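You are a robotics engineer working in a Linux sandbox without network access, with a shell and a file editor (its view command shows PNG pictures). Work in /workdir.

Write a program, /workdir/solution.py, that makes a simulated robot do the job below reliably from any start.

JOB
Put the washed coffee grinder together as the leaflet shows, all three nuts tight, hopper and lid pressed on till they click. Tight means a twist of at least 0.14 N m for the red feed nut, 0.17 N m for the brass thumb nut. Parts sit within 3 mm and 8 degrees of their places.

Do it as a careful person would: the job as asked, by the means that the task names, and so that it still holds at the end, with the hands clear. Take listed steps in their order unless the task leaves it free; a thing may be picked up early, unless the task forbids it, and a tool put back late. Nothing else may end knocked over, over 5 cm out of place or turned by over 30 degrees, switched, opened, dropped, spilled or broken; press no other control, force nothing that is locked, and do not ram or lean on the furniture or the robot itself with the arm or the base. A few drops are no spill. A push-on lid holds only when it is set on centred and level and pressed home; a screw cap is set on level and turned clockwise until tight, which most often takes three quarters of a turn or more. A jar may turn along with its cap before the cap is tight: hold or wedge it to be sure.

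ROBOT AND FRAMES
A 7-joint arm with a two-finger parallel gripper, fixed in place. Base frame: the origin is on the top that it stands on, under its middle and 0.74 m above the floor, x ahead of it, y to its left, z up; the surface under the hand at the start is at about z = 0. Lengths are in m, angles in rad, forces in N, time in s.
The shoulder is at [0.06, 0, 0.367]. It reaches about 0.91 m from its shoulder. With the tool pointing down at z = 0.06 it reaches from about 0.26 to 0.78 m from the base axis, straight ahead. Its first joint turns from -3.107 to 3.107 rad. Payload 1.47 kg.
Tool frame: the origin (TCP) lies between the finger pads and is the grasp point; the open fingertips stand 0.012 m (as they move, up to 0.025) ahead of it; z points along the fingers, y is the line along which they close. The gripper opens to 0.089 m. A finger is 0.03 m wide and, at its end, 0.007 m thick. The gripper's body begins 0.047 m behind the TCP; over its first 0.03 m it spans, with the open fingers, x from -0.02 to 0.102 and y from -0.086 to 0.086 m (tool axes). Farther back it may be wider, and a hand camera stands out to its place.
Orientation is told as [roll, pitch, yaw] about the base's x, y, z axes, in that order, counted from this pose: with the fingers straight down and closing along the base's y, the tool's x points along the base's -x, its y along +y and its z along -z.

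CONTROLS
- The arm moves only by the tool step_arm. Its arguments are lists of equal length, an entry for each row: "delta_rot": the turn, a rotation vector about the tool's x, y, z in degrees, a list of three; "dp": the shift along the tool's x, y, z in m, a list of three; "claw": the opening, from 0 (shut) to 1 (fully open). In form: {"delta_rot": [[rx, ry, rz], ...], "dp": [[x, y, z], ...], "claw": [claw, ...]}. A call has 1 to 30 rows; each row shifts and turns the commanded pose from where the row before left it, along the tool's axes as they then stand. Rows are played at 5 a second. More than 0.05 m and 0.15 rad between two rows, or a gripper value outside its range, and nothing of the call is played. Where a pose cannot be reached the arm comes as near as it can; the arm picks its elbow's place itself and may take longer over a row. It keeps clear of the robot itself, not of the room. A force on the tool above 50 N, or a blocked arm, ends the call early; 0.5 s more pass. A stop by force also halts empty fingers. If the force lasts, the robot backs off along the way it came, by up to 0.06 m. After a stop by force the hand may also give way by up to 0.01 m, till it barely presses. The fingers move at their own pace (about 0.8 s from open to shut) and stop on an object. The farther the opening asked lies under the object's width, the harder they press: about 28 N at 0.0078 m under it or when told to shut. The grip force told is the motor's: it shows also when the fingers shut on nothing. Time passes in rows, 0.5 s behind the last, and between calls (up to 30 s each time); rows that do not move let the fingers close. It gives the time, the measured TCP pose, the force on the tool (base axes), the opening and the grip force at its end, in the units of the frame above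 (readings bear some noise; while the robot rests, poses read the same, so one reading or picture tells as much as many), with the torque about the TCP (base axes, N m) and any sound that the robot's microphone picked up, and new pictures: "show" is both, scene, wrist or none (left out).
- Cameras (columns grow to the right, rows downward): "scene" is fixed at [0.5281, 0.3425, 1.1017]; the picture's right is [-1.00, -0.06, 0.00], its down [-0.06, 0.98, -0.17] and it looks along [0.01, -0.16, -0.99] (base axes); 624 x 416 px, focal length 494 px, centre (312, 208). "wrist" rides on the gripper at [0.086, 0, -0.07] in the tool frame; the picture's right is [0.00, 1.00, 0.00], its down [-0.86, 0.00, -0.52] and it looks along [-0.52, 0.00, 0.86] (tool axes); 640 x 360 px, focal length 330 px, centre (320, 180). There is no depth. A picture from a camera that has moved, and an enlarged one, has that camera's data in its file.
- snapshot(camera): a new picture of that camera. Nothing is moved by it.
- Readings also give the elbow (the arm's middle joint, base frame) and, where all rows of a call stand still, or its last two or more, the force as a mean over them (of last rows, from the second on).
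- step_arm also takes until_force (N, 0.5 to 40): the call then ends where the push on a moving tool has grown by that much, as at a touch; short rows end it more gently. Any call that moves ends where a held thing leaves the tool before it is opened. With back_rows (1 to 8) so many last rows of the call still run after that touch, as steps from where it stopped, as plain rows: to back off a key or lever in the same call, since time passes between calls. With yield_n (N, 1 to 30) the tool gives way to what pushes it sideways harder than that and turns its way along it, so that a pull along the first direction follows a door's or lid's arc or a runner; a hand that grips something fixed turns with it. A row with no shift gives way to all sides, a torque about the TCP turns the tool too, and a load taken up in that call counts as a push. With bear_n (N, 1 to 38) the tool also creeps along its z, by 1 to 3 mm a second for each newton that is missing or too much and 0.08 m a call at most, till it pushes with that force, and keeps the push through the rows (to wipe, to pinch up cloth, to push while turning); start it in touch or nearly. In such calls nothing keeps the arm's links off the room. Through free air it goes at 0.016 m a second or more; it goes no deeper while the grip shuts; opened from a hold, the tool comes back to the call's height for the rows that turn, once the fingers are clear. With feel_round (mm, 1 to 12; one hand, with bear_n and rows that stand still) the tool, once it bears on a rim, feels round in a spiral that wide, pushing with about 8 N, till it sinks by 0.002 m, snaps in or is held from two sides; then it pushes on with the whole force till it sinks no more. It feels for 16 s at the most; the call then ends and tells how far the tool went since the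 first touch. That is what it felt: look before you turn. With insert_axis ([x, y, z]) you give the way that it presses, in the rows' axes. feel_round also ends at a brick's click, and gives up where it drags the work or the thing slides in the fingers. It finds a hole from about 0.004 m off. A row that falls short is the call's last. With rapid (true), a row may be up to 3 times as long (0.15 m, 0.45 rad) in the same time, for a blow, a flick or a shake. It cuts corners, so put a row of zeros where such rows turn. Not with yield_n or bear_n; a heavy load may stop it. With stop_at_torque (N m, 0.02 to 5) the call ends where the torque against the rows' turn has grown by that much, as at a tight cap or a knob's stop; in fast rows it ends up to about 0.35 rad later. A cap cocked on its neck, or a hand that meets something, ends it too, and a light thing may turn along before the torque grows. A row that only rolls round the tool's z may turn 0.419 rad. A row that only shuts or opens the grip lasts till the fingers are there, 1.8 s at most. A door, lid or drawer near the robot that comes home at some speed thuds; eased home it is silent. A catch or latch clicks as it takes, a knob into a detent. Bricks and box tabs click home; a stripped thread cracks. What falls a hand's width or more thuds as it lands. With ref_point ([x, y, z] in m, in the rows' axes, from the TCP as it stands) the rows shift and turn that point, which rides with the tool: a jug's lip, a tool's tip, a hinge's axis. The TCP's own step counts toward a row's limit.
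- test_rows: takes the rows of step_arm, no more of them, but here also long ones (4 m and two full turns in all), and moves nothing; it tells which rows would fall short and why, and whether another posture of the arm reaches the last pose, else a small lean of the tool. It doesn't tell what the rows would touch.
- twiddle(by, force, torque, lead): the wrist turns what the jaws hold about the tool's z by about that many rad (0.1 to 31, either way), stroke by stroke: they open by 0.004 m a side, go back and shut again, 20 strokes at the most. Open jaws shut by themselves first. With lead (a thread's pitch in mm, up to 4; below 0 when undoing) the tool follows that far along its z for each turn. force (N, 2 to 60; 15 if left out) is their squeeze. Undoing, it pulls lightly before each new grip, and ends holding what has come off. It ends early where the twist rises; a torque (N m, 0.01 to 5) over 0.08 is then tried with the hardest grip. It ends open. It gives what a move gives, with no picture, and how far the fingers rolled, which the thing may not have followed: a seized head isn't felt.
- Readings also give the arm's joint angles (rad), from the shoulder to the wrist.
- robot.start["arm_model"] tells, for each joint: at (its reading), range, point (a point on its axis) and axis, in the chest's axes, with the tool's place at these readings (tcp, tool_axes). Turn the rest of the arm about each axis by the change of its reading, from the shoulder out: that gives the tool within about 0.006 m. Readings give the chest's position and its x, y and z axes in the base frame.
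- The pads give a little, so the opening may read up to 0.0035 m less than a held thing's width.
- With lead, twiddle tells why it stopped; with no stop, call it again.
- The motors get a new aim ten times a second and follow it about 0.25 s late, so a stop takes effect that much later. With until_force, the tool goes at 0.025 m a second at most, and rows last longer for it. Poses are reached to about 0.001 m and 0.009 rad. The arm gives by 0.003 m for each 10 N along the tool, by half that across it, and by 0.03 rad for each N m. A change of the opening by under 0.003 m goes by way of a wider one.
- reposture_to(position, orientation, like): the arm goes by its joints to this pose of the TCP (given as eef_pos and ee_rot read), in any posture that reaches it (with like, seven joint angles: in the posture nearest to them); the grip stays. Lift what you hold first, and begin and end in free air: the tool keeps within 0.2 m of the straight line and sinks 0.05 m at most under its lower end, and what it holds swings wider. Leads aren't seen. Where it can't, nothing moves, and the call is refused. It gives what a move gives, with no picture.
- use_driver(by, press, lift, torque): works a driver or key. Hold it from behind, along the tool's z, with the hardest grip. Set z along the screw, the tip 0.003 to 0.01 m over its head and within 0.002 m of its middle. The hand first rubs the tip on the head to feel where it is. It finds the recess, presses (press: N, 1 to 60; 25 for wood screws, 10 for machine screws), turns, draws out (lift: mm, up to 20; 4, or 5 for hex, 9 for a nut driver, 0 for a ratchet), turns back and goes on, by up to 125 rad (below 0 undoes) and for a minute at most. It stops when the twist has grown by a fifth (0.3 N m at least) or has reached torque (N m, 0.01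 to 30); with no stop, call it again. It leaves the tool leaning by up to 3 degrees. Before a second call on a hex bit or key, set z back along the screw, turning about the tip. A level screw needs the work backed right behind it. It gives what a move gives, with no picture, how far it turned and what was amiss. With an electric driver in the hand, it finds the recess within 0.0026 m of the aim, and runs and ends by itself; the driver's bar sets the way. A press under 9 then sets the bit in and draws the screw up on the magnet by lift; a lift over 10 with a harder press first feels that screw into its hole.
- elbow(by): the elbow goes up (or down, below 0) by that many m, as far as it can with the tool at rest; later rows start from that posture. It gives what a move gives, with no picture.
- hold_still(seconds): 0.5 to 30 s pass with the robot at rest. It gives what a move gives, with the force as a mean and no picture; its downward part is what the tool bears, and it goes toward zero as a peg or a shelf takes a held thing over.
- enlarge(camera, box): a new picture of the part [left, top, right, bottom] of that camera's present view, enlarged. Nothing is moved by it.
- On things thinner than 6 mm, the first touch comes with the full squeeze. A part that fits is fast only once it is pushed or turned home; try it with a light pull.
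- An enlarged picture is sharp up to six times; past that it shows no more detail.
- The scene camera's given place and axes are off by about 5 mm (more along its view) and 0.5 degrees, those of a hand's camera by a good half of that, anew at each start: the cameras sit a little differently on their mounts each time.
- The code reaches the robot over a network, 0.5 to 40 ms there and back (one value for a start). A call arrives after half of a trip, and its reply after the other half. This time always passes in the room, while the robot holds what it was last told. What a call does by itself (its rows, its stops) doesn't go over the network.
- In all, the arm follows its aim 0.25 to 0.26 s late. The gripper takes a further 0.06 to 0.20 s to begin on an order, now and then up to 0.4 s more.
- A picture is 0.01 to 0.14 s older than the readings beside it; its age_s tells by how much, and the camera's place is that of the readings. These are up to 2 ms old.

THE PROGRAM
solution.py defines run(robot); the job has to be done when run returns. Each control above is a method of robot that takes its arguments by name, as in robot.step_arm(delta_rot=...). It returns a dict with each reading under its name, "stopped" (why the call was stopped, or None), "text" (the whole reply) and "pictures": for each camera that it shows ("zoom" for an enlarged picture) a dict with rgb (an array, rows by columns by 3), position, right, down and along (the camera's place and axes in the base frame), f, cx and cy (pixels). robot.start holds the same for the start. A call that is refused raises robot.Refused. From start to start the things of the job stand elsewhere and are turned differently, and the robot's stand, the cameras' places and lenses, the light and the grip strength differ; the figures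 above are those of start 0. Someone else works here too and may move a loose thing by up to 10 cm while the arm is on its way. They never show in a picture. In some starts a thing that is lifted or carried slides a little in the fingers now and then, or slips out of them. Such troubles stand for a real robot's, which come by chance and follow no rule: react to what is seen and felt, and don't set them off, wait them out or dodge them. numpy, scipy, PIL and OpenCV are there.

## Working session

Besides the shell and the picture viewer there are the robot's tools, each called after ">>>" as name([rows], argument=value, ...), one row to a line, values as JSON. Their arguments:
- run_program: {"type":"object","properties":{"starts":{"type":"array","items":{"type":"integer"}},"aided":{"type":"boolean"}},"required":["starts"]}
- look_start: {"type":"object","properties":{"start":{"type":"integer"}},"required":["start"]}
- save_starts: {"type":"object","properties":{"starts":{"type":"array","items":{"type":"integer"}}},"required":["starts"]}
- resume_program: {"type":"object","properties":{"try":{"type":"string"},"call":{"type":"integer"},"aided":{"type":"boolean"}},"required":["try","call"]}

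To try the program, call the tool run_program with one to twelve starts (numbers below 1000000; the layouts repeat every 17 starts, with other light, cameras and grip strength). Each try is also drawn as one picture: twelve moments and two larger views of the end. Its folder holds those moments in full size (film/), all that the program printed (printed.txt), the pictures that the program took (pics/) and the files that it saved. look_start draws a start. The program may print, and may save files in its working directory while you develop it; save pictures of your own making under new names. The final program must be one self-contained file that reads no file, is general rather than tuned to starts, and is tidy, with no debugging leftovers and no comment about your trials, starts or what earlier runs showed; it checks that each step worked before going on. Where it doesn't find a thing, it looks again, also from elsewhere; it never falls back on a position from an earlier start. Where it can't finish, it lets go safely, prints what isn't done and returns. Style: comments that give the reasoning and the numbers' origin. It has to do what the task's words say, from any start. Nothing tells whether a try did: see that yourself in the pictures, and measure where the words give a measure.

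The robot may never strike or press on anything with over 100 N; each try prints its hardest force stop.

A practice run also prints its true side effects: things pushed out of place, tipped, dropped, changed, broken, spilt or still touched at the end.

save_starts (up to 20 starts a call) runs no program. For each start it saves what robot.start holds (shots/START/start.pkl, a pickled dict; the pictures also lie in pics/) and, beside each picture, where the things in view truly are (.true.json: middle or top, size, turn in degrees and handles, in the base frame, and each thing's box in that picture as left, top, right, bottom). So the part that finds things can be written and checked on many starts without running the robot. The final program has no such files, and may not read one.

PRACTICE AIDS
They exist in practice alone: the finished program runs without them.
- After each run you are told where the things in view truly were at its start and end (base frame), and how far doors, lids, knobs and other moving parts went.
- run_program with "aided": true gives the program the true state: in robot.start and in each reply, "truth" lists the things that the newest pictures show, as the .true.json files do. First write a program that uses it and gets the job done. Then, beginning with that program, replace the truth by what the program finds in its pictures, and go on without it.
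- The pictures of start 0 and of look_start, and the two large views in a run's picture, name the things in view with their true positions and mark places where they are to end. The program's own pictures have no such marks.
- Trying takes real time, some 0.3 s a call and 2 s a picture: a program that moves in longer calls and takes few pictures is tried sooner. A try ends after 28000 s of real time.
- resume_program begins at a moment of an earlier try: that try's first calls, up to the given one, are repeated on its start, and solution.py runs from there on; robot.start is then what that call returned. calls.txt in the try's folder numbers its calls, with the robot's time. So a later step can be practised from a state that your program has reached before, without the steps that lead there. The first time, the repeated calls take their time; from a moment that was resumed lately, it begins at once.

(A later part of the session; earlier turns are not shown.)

```bash
cd /workdir; cat src/a_head.py src/i_job.py
```

```text
"""Assembles the coffee grinder in the order of its leaflet."""
import contextlib
import itertools

import cv2
import numpy as np
from scipy.spatial.transform import Rotation

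MM = 1e-3
QUARTER, HALF, WHOLE = np.pi / 2, np.pi, 2 * np.pi
UP = np.array([0.0, 0.0, 1.0])
CHANCE = np.random.default_rng()


class Trouble(Exception):
    """A step did not work; the message says what was seen or felt."""


class Slipped(Trouble):
    """The part has left the fingers."""


class Refusal(Trouble):
    """The robot would not do as asked, and nothing has moved."""


# ------------------------------------------------------------------ poses

def rot(vector):
    angle = norm(vector)
    x, y, z = np.asarray(vector) / max(angle, 1e-12)
    K = np.array([[0, -z, y], [z, 0, -x], [-y, x, 0]])
    return np.eye(3) + np.sin(angle) * K + (1 - np.cos(angle)) * K @ K


def rotvec(matrix):
    return Rotation.from_matrix(matrix[:3, :3]).as_rotvec()


def pose(place=(0, 0, 0), axes=np.eye(3)):
    T = np.eye(4)
    T[:3, :3], T[:3, 3] = axes, place
    return T


def flat(x, y, yaw=0.0, z=0.0):
    """The pose of something that stands upright."""
    return pose((x, y, z), rot(UP * yaw))


def inv(T):
    return pose(-T[:3, :3].T @ T[:3, 3], T[:3, :3].T)


def apply(T, points):
    return np.asarray(points) @ T[:3, :3].T + T[:3, 3]


def shifted(T, by):
    return pose(T[:3, 3] + by, T[:3, :3])


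def at_height(T, z):
    return shifted(T, UP * (z - T[2, 3]))


def yaw_of(T):
    return np.arctan2(T[1, 0], T[0, 0])


def tilt_of(T):
    return np.arccos(np.clip(T[2, 2], -1, 1))


def stands(T):
    return tilt_of(T) < 0.1


def apart(A, B):
    """The level distance between two poses."""
    return norm(A[:2, 3] - B[:2, 3])


def close(A, B, shift, turn):
    return norm((A - B)[:3, 3]) < shift and norm(rotvec(inv(A) @ B)) < turn


def wrap(angle, period=2 * np.pi):
    return (angle + period / 2) % period - period / 2


def norm(v):
    return float(np.linalg.norm(v))



# -------------------------------------------------------------- workplace

HIGH = 0.37  # a TCP height that clears the leaflet with any part in hand
PLAIN = 0.65  # the leaflet scores less only where little of it shows
SURE = 0.55  # share of edges found: 0.7 or more if a part is there, under 0.4 if not
SCENE_ERROR = 0.035  # three times what 5 mm and half a degree make, 1.1 m from that camera
# The hand camera's mount is told to about 3 mm across its view, 7 along it and 6 mrad.
MOUNT_GIVE = np.array([3 * MM, 3 * MM, 7 * MM, 0.006, 0.006, 0.006])


class Thing:
    """A part at a pose. One that is in doubt may lie quite another way."""

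    def __init__(self, kind, T, grip=None, doubt=False):
        self.kind, self.pose, self.grip, self.doubt = kind, T, grip, doubt
        self.measured = False  # from close by

    def points(self):
        return apply(self.pose, self.kind.shape.points)

    def on_table(self):
        """Whether it stands upright on the table."""
        return stands(self.pose) and self.pose[2, 3] < 0.01

    def balls(self):
        return np.pad(self.points()[::3], [(0, 0), (0, 1)])


def best_fit(shape, guesses, pictures, give, **options):
    """The pose and the share of found edges for the guess that fits best."""
    return max((fit(shape, T, pictures, give, **options)[:2] for T in guesses),
               key=lambda result: result[1])


class Workplace:
    """Knows what stands where, and moves the hand among it."""

    def __init__(self, robot):
        self.arm = Arm(robot)
        self.eyes = Eyes(robot, self.arm)
        self.leaflet = self.base = None
        self.leaflet_score = 0.5  # the least that counts as a find
        self.loose, self.fitted = [], []  # the poses of fitted parts are on the base
        self.held = None  # its pose is in the tool frame
        self.lost = {}  # for a kind of which a part went astray: where that was
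        self.afar = {}  # for each thing: whether its pose is from the scene camera
        self.table = np.zeros((0, 3))  # the corners of as much of it as has been seen
        self.lengthwise = 0.0  # the heading of its longest side

    # ---- moving

    def grinder(self):
        if self.base is None:
            return []
        return [(BASE, self.base)] + [(t.kind.shape, self.base @ t.pose) for t in self.fitted]

    def standing(self, *but):
        things = [(t.kind.shape, t.pose) for t in self.loose if t not in but]
        return things + self.grinder() + [(LEAFLET, self.leaflet)] * (self.leaflet is not None)

    def walls(self):
        """The table stands against a wall, behind the leaflet. Till that has
        been found, there may be one on either long side."""
        if self.leaflet is None:
            yaws, inside = self.lengthwise + np.array([0, HALF]), self.table
        else:
            yaws = [yaw_of(self.leaflet) + wrap(self.lengthwise - yaw_of(self.leaflet), QUARTER)]
            inside = np.vstack([self.table, apply(self.leaflet, LEAFLET.points)])
        backs = [(W, apply(inv(W), inside)[:, 1].max()) for W in (flat(0, 0, yaw) for yaw in yaws)]
        # The robot's stand takes up 0.2 m in any case.
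        return [Block(W, (-3, max(back, 0.2), -1), (3, 3, 2)) for W, back in backs]

    def ground(self):
        """Points 20 mm apart that lie 70 mm or more inside the table."""
        outline = self.table[:, :2].astype(np.float32)
        xs, ys = (np.arange(lo, hi, 0.02) for lo, hi in zip(outline.min(0), outline.max(0)))
        return np.array([(x, y, 0) for x in xs for y in ys
                         if cv2.pointPolygonTest(outline, (float(x), float(y)), True) > 0.07])

    def obstacles(self, *but):
        return self.walls() + [b for shape, T in self.standing(*but) for b in blocks_of(shape, T)]

    def blocks(self, *but):
        return STAND + self.obstacles(*but)

    def arm_room(self, postures):
        """The least gap between the arm's links and the room."""
        balls = np.vstack([self.arm.chain.balls(q) for q in postures])
        return min((block.distance(balls[:, :3]) - balls[:, 3]).min()
                   for block in self.obstacles() + [TABLE] if block.top > 0.05 or block is TABLE)

    def reaches(self, path, spare=1.0):
        """The postures in which the arm follows the poses with ease and with its links
        20 mm clear, or None. The way to a pose chosen so makes do with less to spare."""
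        chain = self.arm.chain
        postures = chain.follow(path, chain.posture(path[0]), swings=False, spare=spare)
        if (len(postures) == len(path) and (spare < 1 or all(map(chain.is_nimble, postures)))
                and max(abs(stance(T)[3]) for T in path) < MAX_TWIST + 0.3
                and self.arm_room(postures) > 0.02 * spare):
            return postures
        return None

    def home(self):
        """A tool pose high over the table and towards its middle."""
        towards = pose(self.table.mean(0)) if len(self.table) else self.arm.aim
        return from_stance([bearing_of(towards), 0.31, HIGH, 0, 0, 0])

    def route(self, start, goal):
        """Up, round and down, no higher than it takes to pass 20 mm clear.
        Close to the shoulder the arm cannot lift straight, so up may be outward too."""
        near = self.obstacles()
        balls = hand_balls(max(self.arm.width, self.arm.opening * (self.held is None)))
        if self.held:
            balls = np.vstack([balls, self.held.balls()])
        blocks = near + [CLUTTER]
        if self.base is not None:
            # The base may have been moved by 0.1 m too; its studs are cleared by 8 mm.
            blocks.append(Block(self.base, (-0.17, -0.11, 0), (0.17, 0.11, BASE.height - 0.012)))
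        # Closer than 10 mm to the stand only where the way begins or ends as close.
        least = min(clearance([start, goal], balls, STAND) - 2 * MM, 0.01)
        lowest = HIGH if self.leaflet is None else min(start[2, 3], goal[2, 3])
        heights = np.r_[np.arange(lowest, HIGH, 0.015), HIGH]
        for outward, z in itertools.product((0, 0.03, 0.07), heights):
            up, over = (at_height(T, max(z, T[2, 3])) for T in (start, goal))
            up = from_stance(stance(up) + [0, outward, 0, 0, 0, 0])
            rise, across = straight(start, up, 0.02 if outward else ROW_SHIFT), arc(up, over)
            if (clearance([up] + across, balls, blocks) > 0.02
                    and clearance(across, balls, STAND) > least
                    and (not outward or clearance(rise, balls, near) > 8 * MM)):
                down = straight(over, goal)
                onward = self.reaches([up] + across + down, spare=0.4)
                if (onward and all(map(is_bent, onward[:len(across) + 1]))
                        and self.reaches(rise[::-1], spare=0.4)):
                    # Rows that stand still keep the lagging arm from cutting corners.
                    return rise + [up] + across + [over] + down
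        return None

    def can_go(self, goal, *then):
        route = self.route(self.arm.aim, goal)
        return route is not None and self.arm.can_play(route + list(then))

    def mind_elbow(self, path):
        """The robot shares each turn between its first and third joints, so the
        elbow drifts aside. It is set back where the drift would pass 0.5 rad, or
        swung to where it stays 40 mm clear. Returns how many rows that will do for."""
        arm, chain = self.arm, self.arm.chain

        def cost(q):
            postures = chain.follow(path, q, swings=True)
            if not postures:
                return 1.0
            drift = abs(postures[-1][2]) + 1 - len(postures) / len(path)
            return max(0.04 - self.arm_room(postures), 0) + 0.02 * drift

        as_it_is = cost(arm.joints) - 0.01
        if as_it_is > 0:
            swings = (chain.swing(arm.aim, arm.joints, k / 4) for k in range(-3, 4))
            options = [(cost(way[-1]) + 0.005 * abs(way[-1][2]), way) for way in swings if way]
            arm.swing_elbow(min([(as_it_is + 0.005, [])] + options, key=lambda one: one[0])[1])
        return self.safe_rows(path)

    def safe_rows(self, path):
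        """How many of the rows the arm can take with its links sure to stay clear.
        Each row may leave the elbow another 8 mm from where it is expected."""
        q = self.arm.joints
        least = min(self.arm_room([q]) - MM, 4 * MM)
        for k, T in enumerate(path):
            q = self.arm.chain.solve(T, q, swings=True)
            if q is not None and self.arm_room([q]) < least + min(8 * MM * k, 0.12):
                return k
            if q is None or is_tangled(q) or not self.arm.chain.is_easy(q):
                return max(k, 1)
        return len(path)

    def drive(self, path):
        if not self.arm.play(straight(self.arm.aim, path[0]) + path[1:]):
            raise Trouble("the hand did not get there: %s" % (self.arm.stopped or "it fell short"))

    def travel(self, goal):
        """Follows a route to the goal, unless the arm gets tangled; tells whether it did."""
        path = self.route(self.arm.aim, goal)
        if path is None:
            raise Trouble("there is no clear way for the hand")
        while path:
            rows = self.mind_elbow(path)
            if is_tangled(self.arm.joints):
                break
            if not rows:
                raise Trouble("the arm has no room to go on")
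            self.drive(path[:rows])
            path = path[rows:]
        return not is_tangled(self.arm.joints)

    def go(self, goal, then=None):
        """Takes the hand to the goal, and readies the elbow for a move on from there."""
        arm = self.arm
        if close(arm.aim, goal, 0.012, 0.1):
            self.drive([goal])
        elif not self.travel(goal):
            self.unfold()
            if not self.travel(goal):
                raise Trouble("the arm gets tangled on the way")
        if then is not None:
            self.mind_elbow(straight(goal, then, 0.02))
        if not close(arm.aim, arm.tool, 1.5 * MM, 0.012):
            arm.aim = arm.tool  # touches shift the robot's own aim a little; follow it

    def unfold(self):
        """Brings the arm into its elbow-up posture, high over the table."""
        arm = self.arm
        arm.move(at_height(arm.aim, max(HIGH, arm.aim[2, 3])))
        arm.reposture(self.home(), arm.chain.posture(self.home()))

    def view_pose(self, target, distance, twist, lean):
        """A tool pose from which the hand camera looks at the target, or None."""
        T = hand(target, bearing_of(pose(target)) + twist, lean)
        camera = T @ self.eyes.mount
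        T = shifted(T, target - camera[:3, 3] - distance * camera[:3, 2])
        if self.reaches([T]) and clearance([T], hand_balls(FULL_WIDTH), self.blocks()) > 0.022:
            return T
        return None

    def viewpoints(self, target, distance):
        """Takes the hand camera to one side of the target after another, some 25
        degrees apart at least. The steepest view comes first."""
        taken = []
        for farther, lean, twist in itertools.product(
                (0, 0.08), (0.3, 0, 0.6, 0.9, -0.3, 1.2), (0, 1.5, -1.5, 0.8, -0.8, 2.2, -2.2)):
            goal = self.view_pose(target, distance + farther, twist, lean)
            if goal is None:
                continue
            along, eye = (goal @ self.eyes.mount)[:3, 2:].T
            before = target - 0.02 * along  # the target itself may lie within a stud
            hidden = any(shape.hides(apply(inv(T), [before]), apply(inv(T), eye))[0]
                         for shape, T in self.standing() if shape in (BASE, LEAFLET))
            # Beside the stand there are corners that are easier to enter than to leave.
            if (not hidden and all(along @ other < 0.9 for other in taken)
                    and self.route(goal, self.home()) and self.can_go(goal)):
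                taken.append(along)
                self.go(goal)
                if self.held is None and self.arm.opening < FULL_WIDTH:
                    self.arm.grip(FULL_WIDTH)  # out of the camera's way
                yield

    def close_ups(self, target, radius, count=2):
        """Pictures of all within that radius of the target, from different sides."""
        around = target + radius * np.vstack([np.eye(3), -np.eye(3)])
        sides = itertools.islice(self.viewpoints(target, 0.19 + radius / 2), count)
        return [self.eyes.hand_view(around) for _ in sides]

    def views(self, around):
        """Pictures of the table from both cameras, spreading out from that point.
        The arm hides another part of it from the scene camera each time."""
        left = [p for p in self.ground() if 0.25 < norm(p[:2] - SHOULDER[:2]) < 0.75]
        point, distance = around * [1, 1, 0] + 0.01 * UP, 0.3
        while point is not None:
            for _ in itertools.islice(self.viewpoints(point, distance), 2 if distance < 0.4 else 1):
                yield self.eyes.hand_view()
                yield self.eyes.scene_view()
            point, distance = min(left, key=lambda p: norm((p - around)[:2]), default=None), 0.47
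            left = [p for p in left if norm(p - point) > 0.2]

    # ---- looking

    def note_table(self, view):
        """Widens the table's outline by what a scene picture shows of it."""
        hull = cv2.convexHull(cv2.findNonZero(view.table.astype(np.uint8)))
        corners = view.on_level(cv2.approxPolyDP(hull, 3, True)[:, 0].astype(float))
        if not len(self.table):
            # Sides along the picture's border are not the table's.
            sides = [b - a for a, b in zip(corners, np.roll(corners, 1, 0))
                     if view.source.shows(view.source.pixels((a + b) / 2), 15)]
            self.lengthwise = np.arctan2(*max(sides, key=norm)[1::-1])
        corners = np.vstack([self.table, corners])
        outermost = cv2.convexHull(corners[:, :2].astype(np.float32), returnPoints=False)
        self.table = corners[outermost[:, 0]]

    def take_in(self, picture, within=None, sought=None):
        """Notes what the picture shows of the things that stand on the table.
        New ones of the sought kind are left to the caller."""
        view, afar = TopView(picture), not picture.in_front
        if afar:
            self.note_table(view)
        if self.leaflet_score < PLAIN:
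            score, T = view.find_leaflet()
            if score > self.leaflet_score:
                self.leaflet_score, self.leaflet, self.afar[LEAFLET] = score, T, afar
        done = [t.kind for t in self.fitted + [self.held] if t]
        kinds = [k for k in STEPS if done.count(k) < len(k.seats)]
        upright = [t for t in self.loose if t.on_table()]
        seen = []
        for score, kind, T in view.find(kinds + [GRINDER] * (self.base is None),
                                        self.standing(*upright), within):
            if kind is GRINDER:
                self.base, self.afar[BASE] = T if self.base is None else self.base, afar
                continue
            others = sorted((t for t in upright if t.kind is kind and t not in seen),
                            key=lambda t: apart(t.pose, T))
            if others and apart(others[0].pose, T) < SCENE_ERROR:
                thing = others[0]
                if thing.measured and apart(thing.pose, T) < 0.01:
                    T = thing.pose
            elif ([t.kind for t in self.loose] + done).count(kind) < len(kind.seats):
                if kind is sought:
                    continue
                thing = Thing(kind, T, doubt=kind in self.lost)
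                self.loose.append(thing)
            elif others and score > 0.7 and apart(others[0].pose, T) < 0.13:
                thing = others[0]  # someone has moved it
            else:
                continue
            thing.pose, self.afar[thing] = T, afar
            seen.append(thing)
        return view

    def survey(self):
        self.take_in(self.eyes.scene_view())
        views = self.views(self.arm.tool[:3, 3])
        parts = sum(len(kind.seats) for kind in STEPS)
        while self.base is None or self.leaflet_score < PLAIN or len(self.loose) < parts:
            picture = next(views, None)
            if picture is None:
                break  # parts are looked for again when their turn comes
            self.take_in(picture)
        if self.base is None or self.leaflet is None:
            raise Trouble("the base and the leaflet are not both to be seen")

    def find_base(self):
        """Finds the base in the hand camera's view, roughly, whatever is on it."""
        for _ in itertools.islice(self.viewpoints(self.base[:3, 3] + 0.15 * UP, 0.3), 4):
            picture = self.eyes.hand_view()
            view = TopView(picture)
            guesses = [view.try_kind(GRINDER, np.eye(4), u, v)[1] for u, v, radius in view.spots()
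                       if radius > 35 and apart(pose(view.on_level((u, v))), self.base) < 0.22]
            T, share = max((self.fit_base([picture], T, 5 * MM) for T in guesses + [self.base]),
                           key=lambda result: result[1])
            if share > 0.5:
                self.base = T
                return
        raise Trouble("the base is not to be seen near where it was")

    def calibrate(self):
        """Corrects the hand camera's mount, and with that the scene camera's place."""
        rough = self.base
        if not any(self.measure_mount() for _ in range(3)):
            raise Trouble("the views of the base do not agree")
        # All else that the scene camera showed is off by as much as the base was,
        # unless that is more than the camera's error and the base has been moved.
        if self.afar[BASE] and apart(rough, self.base) < SCENE_ERROR:
            error = self.eyes.scene_error = (rough - self.base)[:3, 3]
            self.table -= error
            self.leaflet = shifted(self.leaflet, -error * self.afar[LEAFLET])
            for thing in self.loose:
                thing.pose = shifted(thing.pose, -error * self.afar[thing])

    def measure_mount(self):
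        """Looks at the base from several sides. Only the camera's true mount makes
        these views agree, so they fix both that and the base. Tells whether they do."""
        self.eyes.mount, pictures = self.eyes.told, []
        self.find_base()
        for twist, lean in ((0, 0.35), (2.1, 0), (-2.1, 0)):
            goals = (self.view_pose(apply(self.base, (0, 0, 0.09)), distance, twist, lean)
                     for distance in (0.2, 0.24, 0.28))
            goal = next((T for T in goals if T is not None and self.can_go(T)), None)
            if goal is not None:
                self.go(goal)
                pictures.append(self.eyes.hand_view(apply(self.base, np.vstack(BASE.lumps[1:]))))
        self.guess_mount(pictures)
        self.fit_mount(pictures, 2.5 * MM)
        # With the shaft where a held part will be, errors cancel just there.
        for twist in (-2.3, -0.8, 0.8, 2.3):
            goal = hand(apply(self.base, (0, 0, 0.165)), bearing_of(self.base) + twist)
            gap = clearance([goal], hand_balls(FULL_WIDTH), self.blocks())
            if gap > 0.01 and self.can_go(goal):
                self.go(goal)
                pictures.append(self.eyes.hand_view(
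                    apply(self.base, np.vstack([BASE.lumps[1], BASE.lumps[4]]))))
                self.fit_mount(pictures, 2.5 * MM)
        return len(pictures) > 3 and self.fit_mount(pictures, 1.5 * MM) > SURE

    def correct_mount(self, change, pictures):
        self.eyes.mount = self.eyes.mount @ change
        for picture in pictures:
            picture.camera = picture.tool @ self.eyes.mount

    def guess_mount(self, pictures):
        """A fit finds edges from 4 mm off only, so each picture is first searched
        alone. It shows the base shifted by as much as the mount is, the other way."""
        steps = np.arange(-12, 13, 4) * MM
        guesses = [shifted(self.base, (x, y, 0)) for x in steps for y in steps]
        rows = [np.c_[np.zeros((3, 2)), np.diag(MM / MOUNT_GIVE[:3]), np.zeros(3)]]
        for picture in pictures:
            T, _ = best_fit(BASE, guesses, [picture], [5 * MM] * 3 + [0, 0, 0.03], reach=4 * MM)
            rows.append(np.c_[np.eye(3, 2), -picture.camera[:3, :3], (T - self.base)[:3, 3]])
        rows = np.vstack(rows)
        x, y, *shift = np.linalg.lstsq(rows[:, :5], rows[:, 5], rcond=None)[0]
        self.base = shifted(self.base, (x, y, 0))
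        self.correct_mount(pose(shift), pictures)

    def fit_mount(self, pictures, reach):
        self.base, share, change = fit(BASE, self.base, pictures, [3 * MM, 3 * MM, 0, 0, 0, 0.03],
                                       reach=reach, camera_give=MOUNT_GIVE)
        self.correct_mount(change, pictures)
        return share

    def fit_base(self, pictures, guess, reach=3 * MM):
        """The base's pose and the share of its edges found, past all that is on it."""
        for picture in pictures if self.held else []:
            picture.in_front[2:] = [(self.held.kind.shape, picture.tool @ self.held.pose)]
        return fit(BASE, guess, pictures, [reach, reach, 0, 0, 0, 10 * reach], reach=reach,
                   blockers=[(t.kind.shape, guess @ t.pose) for t in self.fitted])[:2]

    def base_stayed(self):
        """Checks the base from where the hand is. With much of it hidden, that
        is good to 1.3 mm and 0.025 rad only."""
        T, share = self.fit_base([self.eyes.hand_view()], self.base)
        slack = np.interp(share, (0.6, 0.85), (2.0, 1.0))
        return share > 0.45 and close(T, self.base, slack * MM, slack * 0.016)

    def measure_base(self):
        """Measures the base anew from three sides, after a search if need be."""
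        for search in (False, True):
            if search:
                self.find_base()
            pictures = self.close_ups(self.base[:3, 3] + 0.145 * UP, 0.08, 3)
            T, share = self.fit_base(pictures, self.base)
            if share > 0.5:
                self.base = self.fit_base(pictures, T, 1.5 * MM)[0]
                return
        raise Trouble("the base cannot be measured")

    def examine(self, kind, *guesses):
        """Finds out how a part lies that may have fallen, and notes it. Returns
        it, or None if close pictures from two sides do not show it."""
        shape, guesses = kind.shape, list(guesses)
        middle, on_table = apply(guesses[0], shape.weight), foot_of(shape, guesses[0]) < 0.025
        pictures = self.close_ups(middle, shape.radius + 0.035)

        def tried(T):
            # It may lean on something, or rest a little otherwise than reckoned.
            T, share, _ = fit(shape, T, pictures, [3 * MM, 3 * MM, MM, 0.04, 0.04, 0.15],
                              blockers=self.standing(), reach=2.5 * MM)
            # From above, a nut upside down is much like an upright one sunk by 5 mm.
            afloat = min(abs(foot_of(shape, T)) / (4 * MM), 1) * on_table
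            return share * (1 - sunk(shape, T, self.grinder())) - afloat / 4, share, T

        for view in map(TopView, pictures if on_table else []):
            expected = view.pixels(middle)
            u, v = next((spot[:2] for spot in view.spots()
                         if norm(spot[:2] - expected) < 15 + shape.radius / MM / 2), expected)
            guesses += [view.try_kind(kind, rest, u, v)[1] for rest in kind.rests]
        worth, share, T = max(map(tried, guesses), key=lambda one: one[0])
        if worth < 0.75 and on_table:
            middle = pose(apply(T, shape.weight))
            guesses = [set_on(shape, middle @ pose(axes=rot([x, y, 0])) @ inv(middle) @ T)
                       for x, y in itertools.product((0, -0.15, 0.15, -0.3, 0.3), repeat=2)]
            worth, share, T = max(map(tried, [T] + guesses), key=lambda one: one[0])
        if share < SURE:
            return None
        if shape in REVERSIBLE and T[2, 2] < -0.5:
            T = T @ pose((0, 0, shape.height), HAND_DOWN)
        thing = Thing(kind, flat(*T[:2, 3], yaw_of(T)) if stands(T) and T[2, 3] < 0.01 else T)
        thing.measured = True
        self.loose.append(thing)
        return thing

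    def finds_on_table(self, kind):
        for picture in self.views(self.lost.get(kind, self.arm.tool[:3, 3])):
            view = self.take_in(picture, sought=kind)
            yield from ([T] for _, _, T in view.find([kind], self.standing(), fallen=True))

    def finds_on_grinder(self, kind):
        top = max(apply(T, shape.points)[:, 2].max() for shape, T in self.grinder())
        pictures = self.close_ups(self.base[:3, 3] + (top - 0.02) * UP, 0.09, 3)
        found = search(kind, pictures, self.grinder(), self.base,
                       (-0.08, -0.05, 0.07), (0.08, 0.06, top)) if pictures else []
        for worth, T in found:
            if worth > 0.15:
                yield [T] + [other for _, other in found if apart(T, other) < 0.015]

    def look_for(self, kind):
        """Finds a part that is not where it was, however it lies."""
        tried = []
        for guesses in itertools.chain(self.finds_on_table(kind), self.finds_on_grinder(kind)):
            if all(norm(guesses[0][:3, 3] - place) > 0.015 for place in tried):
                tried.append(guesses[0][:3, 3])
                if self.examine(kind, *guesses) is not None:
                    return
        raise Trouble("the %s is nowhere to be seen" % kind.name)
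```

```bash
cd /workdir; cat src/j_build.py
```

```text
# ----------------------------------------------------------------- taking

HOVER = 0.092  # lifts a part 20 mm over the tallest other one
SPARE, LOOSE = 12 * MM, 6 * MM  # how much wider than a part the fingers take it, and leave it
SQUEEZE = 12 * MM  # asked under its width: the full grip, and a loss shows in the opening
LEANS = np.arange(-7, 12) / 10  # beyond these the hand's casing or its camera meets the table


def spare_for(thing):
    """On the grinder there is no more room to take a part than there was to leave it."""
    return LOOSE if foot_of(thing.kind.shape, thing.pose) > 0.02 else SPARE


def grasp_on(thing, grip, way, lean):
    """The tool pose at which the fingers close on the part, and the part as it
    will then lie in them; None if they cannot hold it that way."""
    shape, T = thing.kind.shape, thing.pose
    closing = T[:3, :3] @ [np.sin(way), -np.cos(way), 0]
    if abs(closing[2]) > 0.55:
        return None
    R = hand((0, 0, 0), np.arctan2(closing[1], closing[0]) + QUARTER, lean)[:3, :3]
    # The fingers' lowest edge goes below the spot where the pads bear.
    spot = apply(T, (0, 0, grip.bears))
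    below = (grip.bears - grip.tips if stands(T)
             else min(8 * MM, spot[2] - foot_of(shape, T) - 1.5 * MM))
    # Leaning, that edge is a corner, and the spot lies on the pad's diagonal.
    sine, cosine = abs(np.sin(lean)), np.cos(lean)
    inward = min(15 * MM, below / (sine + cosine)) if lean else 0
    back = (below - inward * sine) / cosine
    on_pad = np.array([np.sign(lean) * (inward - 15 * MM), 0, tip_reach(grip.width) - back])
    grasp = pose(spot - R @ on_pad, R)
    # The pads square the part up as they close.
    square = pose(spot) @ pose(axes=rot(np.cross(closing, R[:, 1]))) @ pose(-spot)
    return grasp, Thing(thing.kind, inv(grasp) @ square @ T, grip)


def hover_over(grasp):
    """Where the hand comes from: along its fingers, but at most 30 degrees aslant."""
    aside = grasp[:3, 2] * [1, 1, 0]
    slant = min(np.arcsin(norm(aside)), 0.5)
    return shifted(grasp, HOVER * (UP - np.tan(slant) * aside / max(norm(aside), 1e-9)))


def in_the_way(held, grasp):
    """Whether some other bit of the part meets the hand as that comes down."""
    points, grip = apply(held.pose, held.kind.shape.points), held.grip
    body = hand_balls(grip.width)
    body = body[body[:, 3] > 12 * MM]
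    for share in (0, 0.1, 0.25):
        x, y, z = (points - share * (inv(grasp) @ hover_over(grasp))[:3, 3]).T
        between = (np.abs(x) < 15.5 * MM) & (z < tip_reach(grip.width))
        # The links close in 45 mm behind the fingertips.
        if (between & ((np.abs(y) > grip.width / 2 + 1.5 * MM) | (z < -0.025))).any():
            return True
    return (np.linalg.norm(points[:, None] - body[:, :3], axis=2) < body[:, 3]).any()


def room_for(grasp, held, spare, blocks):
    """The least gap as the hand comes in, and as it goes out with the part."""
    way = straight(hover_over(grasp), grasp, 0.012)
    gap = clearance(way, hand_balls(held.grip.width + spare), blocks)
    if apart(way[0], grasp) < MM:
        return gap  # straight up, the part comes free of whatever it touches
    return min(gap, clearance(way[:-1], held.balls(), blocks) + 2 * MM)


def landings(held):
    """The leans of the hand at which it can set the part on the table, best
    first, as (the tilt in which the part comes to rest, its topple, lean)."""
    shape = held.kind.shape
    axis = held.pose[:3, 2]
    leans = wrap(np.arctan2(axis[0], -axis[2]) + np.arange(-90, 90) * WHOLE / 180)
    ups = np.c_[np.sin(leans), 0 * leans, -np.cos(leans)]
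    lowest = (ups @ apply(held.pose, shape.points).T).min(1)
    height = ups @ apply(held.pose, shape.weight) - lowest
    # Let go, it turns about the closing line till its weight is lowest.
    rest = np.arange(180)
    for _ in range(90):
        beside = (rest[:, None] + [0, -1, 1, -2, 2]) % 180
        rest = beside[np.arange(180), height[beside].argmin(1)]
    tilt = np.arccos(np.clip(ups @ axis, -1, 1))[rest]
    if held.kind.shape in REVERSIBLE:
        tilt = np.minimum(tilt, HALF - tilt)
    balls = hand_balls(held.grip.width + SPARE)
    room = (ups @ balls[:, :3].T - balls[:, 3] - 4 * MM * (balls[:, 3] > 0)).min(1) - lowest
    # Not within 10 degrees of toppling the other way.
    sure = (rest == np.roll(rest, 5)) & (rest == np.roll(rest, -5))
    return sorted((round(tilt[k], 1), abs(wrap(leans[k] - leans[rest[k]])), leans[k])
                  for k in np.flatnonzero(sure & (room > 0.5 * MM) & (np.abs(leans) < 1.25)))


class Handling(Workplace):
    """Takes parts up and sets them down."""

    def best_placing(self, held, seat, *gone, least=0.5 * MM):
        """Of the turns that the part may have on its seat, the one that leaves the
        hand the most room, as a pose on the base; None if none leaves the least."""
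        kind, options = held.kind, []
        balls, blocks = hand_balls(held.grip.width + LOOSE), self.blocks(*gone)
        for turn in np.arange(0, WHOLE - 1e-6, kind.period or WHOLE / 24):
            place = seat @ flat(0, 0, turn)
            goal = self.base @ place @ inv(held.pose)
            over = shifted(goal, UP * (kind.entry + 0.025))
            path = [over] + straight(over, goal, 0.015)
            gap, twist = clearance(path, balls, blocks), abs(stance(goal)[3])
            if gap > least and twist < MAX_TWIST:
                options.append((twist * MM - min(gap, 0.008), place, path))
        options.sort(key=lambda option: option[0])
        return next((place for _, place, path in options if self.reaches(path)), None)

    def grasps(self, thing, seat, *gone):
        """Grasps that have room, as (tool pose, part in hand, prospect). First
        come those from which the part can go on its seat (prospect -1), then
        those that can set it down most nearly upright (prospect: its tilt then).
        Things named as gone are left out of the reckoning."""
        kind, blocks, ranked = thing.kind, self.blocks(thing, *gone), {}
        upright, spare = stands(thing.pose), spare_for(thing)
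        for (n, grip), lean in itertools.product(enumerate(kind.grips), LEANS):
            for way in grip.ways:
                found = grasp_on(thing, grip, way, lean)
                if found is None or abs(stance(found[0])[3]) > MAX_TWIST:
                    continue
                if upright:
                    tilt, cost = 0, n + abs(np.sin(way)) * (grip.ways is ASKEW)
                else:
                    tilt, topple, _ = (landings(found[1]) + [(HALF, HALF, 0)])[0]
                    off_level = abs(thing.pose[2, :2] @ [np.sin(way), -np.cos(way)])
                    cost = 4 * topple + 8 * round(off_level, 1)
                cost = round(cost + abs(lean), 1)
                ranked.setdefault((tilt, cost), []).append(found)
                if upright and n == 0 and abs(lean) < 0.65:
                    ranked.setdefault((-1, cost), []).append(found)
        for (prospect, _), group in sorted(ranked.items()):
            options = []
            for grasp, held in group:
                balls = hand_balls(held.grip.width + spare)
                body = balls[balls[:, 3] > 0]
                gap = room_for(grasp, held, spare, blocks)
                over_table = (apply(grasp, body[:, :3])[:, 2] - body[:, 3]).min()
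                if gap > (spare - LOOSE) / 2 and over_table > 4 * MM:
                    options.append((abs(stance(grasp)[3]) * MM - min(gap, 0.015), grasp, held))
            for _, grasp, held in sorted(options, key=lambda option: option[0]):
                hover = hover_over(grasp)
                way = [shifted(hover, 0.04 * UP), hover] + straight(hover, grasp)
                if (self.reaches(way) and not in_the_way(held, grasp)
                        and (prospect >= 0 or self.best_placing(held, seat, thing) is not None)):
                    yield grasp, held, prospect

    def best_grasp(self, thing, seat, *gone):
        for grasp, held, prospect in itertools.islice(self.grasps(thing, seat, *gone), 60):
            if self.can_go(hover_over(grasp), *straight(hover_over(grasp), grasp)):
                return grasp, held, prospect
        return None

    def measure(self, thing):
        """The standing part's pose from a close picture; tells whether it is there."""
        shape, period = thing.kind.shape, thing.kind.period
        pictures = [self.eyes.hand_view(thing.points())]
        give, others = [2 * MM, 2 * MM, 0, 0, 0, 0.15 * (period > 0)], self.standing(thing)
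        # From afar, the chute looks much the same turned about.
        ways = [thing.pose] + [thing.pose @ flat(0, 0, HALF)] * (shape is CHUTE)
        for steps in (np.zeros(1), np.arange(-9, 10, 3) * MM):
            guesses = [shifted(T, (x, y, 0)) for T in ways for x in steps for y in steps]
            T, share = best_fit(shape, guesses, pictures, give, blockers=others, reach=2.5 * MM)
            if share > 0.8:
                break
        # A square hole or a lug is too small to be sure of from afar.
        turns = np.arange(0, period, 0.2) if shape in (SWEEPER, CONE, RING_BURR) else [0]
        thing.pose, share = best_fit(shape, [T @ flat(0, 0, turn) for turn in turns], pictures,
                                     give, blockers=others, reach=MM)
        thing.measured = share > SURE
        return thing.measured

    def give_up_on(self, thing, why):
        """Forgets a part's pose, all but where to start looking."""
        self.loose.remove(thing)
        self.lost[thing.kind] = thing.pose[:3, 3]
        raise Trouble(why)

    def approach(self, thing, seat):
        """Brings the hand over the part and checks it there. Returns the grasp
        as best_grasp does, or None if there is no room for one."""
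        kind = thing.kind
        for _ in range(5):
            found = self.best_grasp(thing, seat)
            if found is None:
                return None
            grasp, held, prospect = found
            self.arm.opening = held.grip.width + spare_for(thing)
            self.go(hover_over(grasp), then=grasp)
            if not thing.on_table():
                return found  # it has just been examined
            before = thing.pose
            self.take_in(self.eyes.hand_view(), within=(before, 0.16))
            if apart(thing.pose, before) > 0.01:
                continue
            if not self.measure(thing):
                self.give_up_on(thing, "it is no longer where it was")
            # The same grasp again, on the part as it really stands.
            turn = wrap(yaw_of(thing.pose) - yaw_of(before), kind.period) if kind.period else 0
            follows = turn * (held.grip.ways is not ANY_WAY)
            grasp = pose(thing.pose[:3, 3]) @ flat(0, 0, follows) @ pose(-before[:3, 3]) @ grasp
            held.pose = inv(grasp) @ thing.pose
            if (room_for(grasp, held, SPARE, self.blocks(thing)) > 2 * MM and abs(follows) < 0.15
                    and (prospect >= 0 or self.best_placing(held, seat, thing) is not None)):
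                return grasp, held, prospect
        raise Trouble("it keeps turning up elsewhere")

    def pick(self, thing, grasp, held):
        arm, hover = self.arm, hover_over(grasp)
        arm.move(hover)
        if not arm.move(shifted(grasp, 3 * MM * UP), step=5 * MM, until_force=6):
            arm.move(hover, step=0.02)
            self.give_up_on(thing, "the fingers met something on the way down")
        arm.move(grasp)
        arm.settle(grasp)
        held.pose = shifted(held.pose, (inv(arm.tool) @ grasp)[:3, 3] * [1, 0, 1])
        arm.grip(held.grip.width - SQUEEZE)
        if not self.holds(held):
            arm.rest()  # the fingers may be late
        if not self.holds(held):
            arm.grip(held.grip.width + spare_for(thing))
            arm.move(hover, step=0.02)
            self.give_up_on(thing, "the fingers did not close on it")
        self.loose.remove(thing)
        self.held = held
        if thing.on_table():
            # While it still stands there, its height is known: a picture does the rest.
            T, share = self.fit_in_hand(self.see_in_hand(), [np.eye(4)], 0.7 * MM, 0.1 * MM, 0.005)
            held.pose = T if share > SURE else held.pose
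        arm.move(hover, step=0.02)
        self.feel_grip()

    def holds(self, held):
        # The pads give by up to 3.5 mm.
        return -5 * MM < self.arm.width - held.grip.width < 3 * MM

    def feel_grip(self):
        if not self.holds(self.held):
            raise Slipped("the fingers no longer hold it")

    def see_in_hand(self):
        picture = self.eyes.hand_view(apply(self.arm.tool, self.held.points()))
        self.feel_grip()
        return picture

    def fit_in_hand(self, picture, slides, level, down, swing):
        """The held part's pose in the tool, and the share of its edges found.
        The slides to start from and the gives are about the middle of the pads:
        level along them, straight down, and turning between them."""
        held, tool = self.held, picture.tool
        upright = rot([0, -stance(tool)[5], 0])
        pads = tool @ pose((0, 0, tip_reach(held.grip.width) - 7 * MM), upright)
        guesses = [pads @ S @ inv(pads) @ tool @ held.pose for S in slides]
        give = [level, 0.3 * MM, down, 0.005, swing, 0.05 * (held.kind.period > 0)]
        T, _ = best_fit(held.kind.shape, guesses, [picture], give, frame=pads)
        T, share, _ = fit(held.kind.shape, T, [picture], give, pads, reach=MM)
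        return inv(tool) @ T, share

    def look_in_hand(self):
        """Measures how the part lies in the fingers; tells whether that worked."""
        picture = self.see_in_hand()
        T, share = self.fit_in_hand(picture, [np.eye(4)], 0.5 * MM, 0.2 * MM, 0.005)
        if share < 0.65 or not close(T, self.held.pose, 0.6 * MM, 0.03):
            # It has slid or swung. The camera looks 31 degrees aslant and can hardly
            # tell a slide down from one along the pads, but down is the likelier.
            slides = [pose((x * MM, 0, z * MM), rot([0, swing, 0])) for x, z, swing in
                      itertools.product((0, -3, 3), (2, 0, 4.5, 7), (0, -0.15, 0.15))]
            slid, more = self.fit_in_hand(picture, slides, MM, 2.5 * MM, 0.05)
            if more > share - 0.02:
                T, share = slid, more
        if share > 0.5:
            self.held.pose = T
        return share > 0.5

    def release(self, by):
        self.arm.grip(self.held.grip.width + by)
        thing, self.held = self.held, None
        return thing

    def spot_costs(self, spots, blocks, radius):
        """For spots on the table: the room round a part of that radius there, and a
        cost that is least with room to spare and where the hand can lean any way."""
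        room = np.min([b.distance(spots + UP * min(0.066, b.frame[2, 3])) for b in blocks], 0)
        out = np.hypot(*(spots - SHOULDER)[:, :2].T)
        return room - radius, (np.maximum(np.abs(out - 0.49) - 0.13, 0)
                               - np.minimum(room - radius, 0.07))

    def landing_poses(self):
        """Tool poses that set the held part on a free spot, best first, each
        with the part as it then rests, if it does not topple."""
        held, blocks, ground = self.held, self.blocks(), self.ground()
        shape, balls = held.kind.shape, hand_balls(held.grip.width + SPARE)
        room, cost = self.spot_costs(ground, blocks, shape.radius)
        spots = []
        for k in np.argsort(cost + 0.15 * np.linalg.norm(ground - self.arm.tool[:3, 3], axis=1)):
            if room[k] > 0.015 and all(norm(ground[k] - other) > 0.05 for other in spots):
                spots.append(ground[k])
        options = landings(held)
        for _, topple, lean in options[:1] + options[2::3]:
            for spot, twist in itertools.product(spots[:20], (0, 0.8, -0.8, 1.5, -1.5, 2.2, -2.2)):
                T = hand((0, 0, 0), bearing_of(pose(spot)) + twist, lean) @ held.pose
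                T = set_on(shape, shifted(T, spot - apply(T, shape.weight)))
                goal = T @ inv(held.pose)
                way = [shifted(goal, z * UP) for z in np.linspace(HOVER, 0, 4)]
                if clearance(way, balls, blocks) > 8 * MM and self.reaches(way):
                    yield goal, Thing(held.kind, T) if topple < 0.05 else None

    def set_down(self, seat):
        """Sets the held part down as nearly upright as the hand can, and so that
        the next grasp gets further with it."""
        arm = self.arm
        self.look_in_hand()
        for n, (goal, thing) in enumerate(itertools.islice(self.landing_poses(), 80)):
            if thing is not None and n < 40:
                prospect = next(self.grasps(thing, seat), (0, 0, HALF))[2]
                same_spot = not stands(thing.pose) and apart(goal, arm.tool) < 0.06
                if same_spot or prospect > tilt_of(thing.pose) - 0.3:
                    continue
            if self.can_go(shifted(goal, HOVER * UP), goal):
                break
        else:
            raise Trouble("there is no free spot to set it on")
        self.go(shifted(goal, HOVER * UP), then=goal)
        self.feel_grip()
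        self.put_down(goal[2, 3], steady=thing is not None)

    def put_down(self, z, steady):
        """Lowers the hand till the part touches, at about that height, and lets go."""
        arm = self.arm
        arm.lower(z - 4 * MM, force=4, step=4 * MM)
        T = arm.tool @ self.held.pose
        kind = self.release(SPARE).kind
        steady = steady and stands(T) and abs(T[2, 3]) < 5 * MM
        T = flat(*T[:2, 3], yaw_of(T)) if steady else T
        self.loose.append(Thing(kind, T, doubt=not steady))
        arm.move(shifted(arm.aim, HOVER * UP), step=0.02)

    def shifts(self, thing):
        """Level shifts that drive the part into nothing and towards no edge of the
        table, best first. Chance decides between like ones, so a second try differs."""
        shape, points, blocks = thing.kind.shape, thing.points()[::3], self.blocks(thing)
        spot, ground = apply(thing.pose, shape.weight) * [1, 1, 0], self.ground()

        def hazards(shift):
            touching = np.min([block.distance(points + shift) for block in blocks], 0) < 2 * MM
            outside = np.linalg.norm(ground - spot - shift, axis=1).min()
            return np.array([touching.mean() / 0.05, max(outside, 0.02) / (5 * MM)])

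        shifts = np.array([rot(UP * way)[:, 0] * far for way in ANY_WAY for far in (0.04, 0.08)])
        # Pushed on its broad side a part goes straightest, and one on its edge falls over.
        depths = np.ptp(points @ shifts.T, axis=0) / np.linalg.norm(shifts, axis=1)
        costs = self.spot_costs(spot + shifts, blocks, shape.radius)[1] + 0.3 * depths
        for shift in shifts[np.argsort(costs + CHANCE.uniform(0, 0.02, len(costs)))]:
            if all((hazards(k * shift) < hazards(0) + 1).all() for k in (0.1, 0.3, 0.6, 1)):
                yield shift

    def pushes(self, thing):
        """Tool poses from which the flat of the shut fingers can push the part, each with
        the shift. They push low on a standing part, so that it slides, high on a fallen one."""
        shape, balls, blocks = thing.kind.shape, hand_balls(0), self.blocks(thing)
        own, heights = blocks_of(shape, thing.pose), thing.points()[:, 2]
        z = max(heights.min() + 3 * MM, (heights.max() - 0.015) * (not stands(thing.pose)))
        x, y, _ = apply(thing.pose, shape.weight)
        for shift, aside, lean, side in itertools.product(
                self.shifts(thing), (0, 9 * MM, -9 * MM), (0, 0.3, -0.3, 0.6, -0.6, 0.9), (1, -1)):
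            heading = np.arctan2(shift[1], shift[0]) + side * QUARTER
            tips = apply(flat(x, y, heading, z), (aside, 0, 15 * MM * abs(np.sin(lean))))
            T = hand(tips, heading, lean) @ pose(-UP * tip_reach(0))
            if abs(stance(T)[3]) > MAX_TWIST:
                continue
            for back in np.arange(0, 0.15, 3 * MM):
                start = shifted(T, -back * shift / norm(shift))
                way = straight(shifted(start, HOVER * UP), start, 0.012)
                if clearance(way, balls, own) > 3 * MM:
                    break
            way += straight(start, shifted(start, shift), 0.012)
            if clearance(way, balls, blocks) > 3 * MM and self.reaches(way[::2]):
                yield start, shift

    def push_clear(self, thing):
        """Pushes the part out of its corner, with less than the 5 N that shift the base."""
        arm = self.arm
        for start, shift in itertools.islice(self.pushes(thing), 30):
            hover = shifted(start, HOVER * UP)
            if self.can_go(hover, start, shifted(start, shift)):
                arm.grip(0)
                self.go(hover, then=start)
                if not arm.lower(start[2, 3], force=4, step=4 * MM):
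                    arm.move(shifted(start, shift), step=5 * MM, until_force=4)
                    thing.pose = shifted(thing.pose, (arm.tool - start)[:3, 3] * [1, 1, 0])
                    arm.move(shifted(arm.aim, -0.1 * (arm.aim - start)[:3, 3]))
                arm.move(at_height(arm.aim, hover[2, 3]), step=0.02)
                return
        self.give_up_on(thing, "the hand cannot get at it")

    def make_room(self, thing, seat):
        """Moves aside the neighbour that keeps the hand from the part, or else the part."""
        for other in sorted(self.loose, key=lambda t: apart(t.pose, thing.pose))[1:4]:
            if self.best_grasp(thing, seat, other) is not None:
                found = self.approach(other, other.kind.seats[0])
                if found is not None:
                    self.pick(other, *found[:2])
                    return self.set_down(other.kind.seats[0])
        thing.doubt = True
        if thing.measured:
            self.push_clear(thing)

    def fetch(self, kind, seat):
        """Ends with a part of that kind in a grip that will do for fitting it."""
        for _ in range(12):
            # A missing one is found before its twin goes on, as it may be in the way.
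            while [t.kind for t in self.loose + self.fitted].count(kind) < len(kind.seats):
                self.look_for(kind)
            # Of two, the one nearer the base is best taken while the grinder is lower.
            thing = min((t for t in self.loose if t.kind is kind),
                        key=lambda t: apart(t.pose, self.base))
            if thing.doubt:
                self.loose.remove(thing)
                self.lost[kind] = thing.pose[:3, 3]
                self.examine(kind, thing.pose)
                continue
            found = self.approach(thing, seat)
            if found is None:
                self.make_room(thing, seat)
                continue
            grasp, held, prospect = found
            self.pick(thing, grasp, held)
            if prospect < 0:
                return
            self.set_down(seat)
        raise Trouble("no grip on it will do for fitting it")
```

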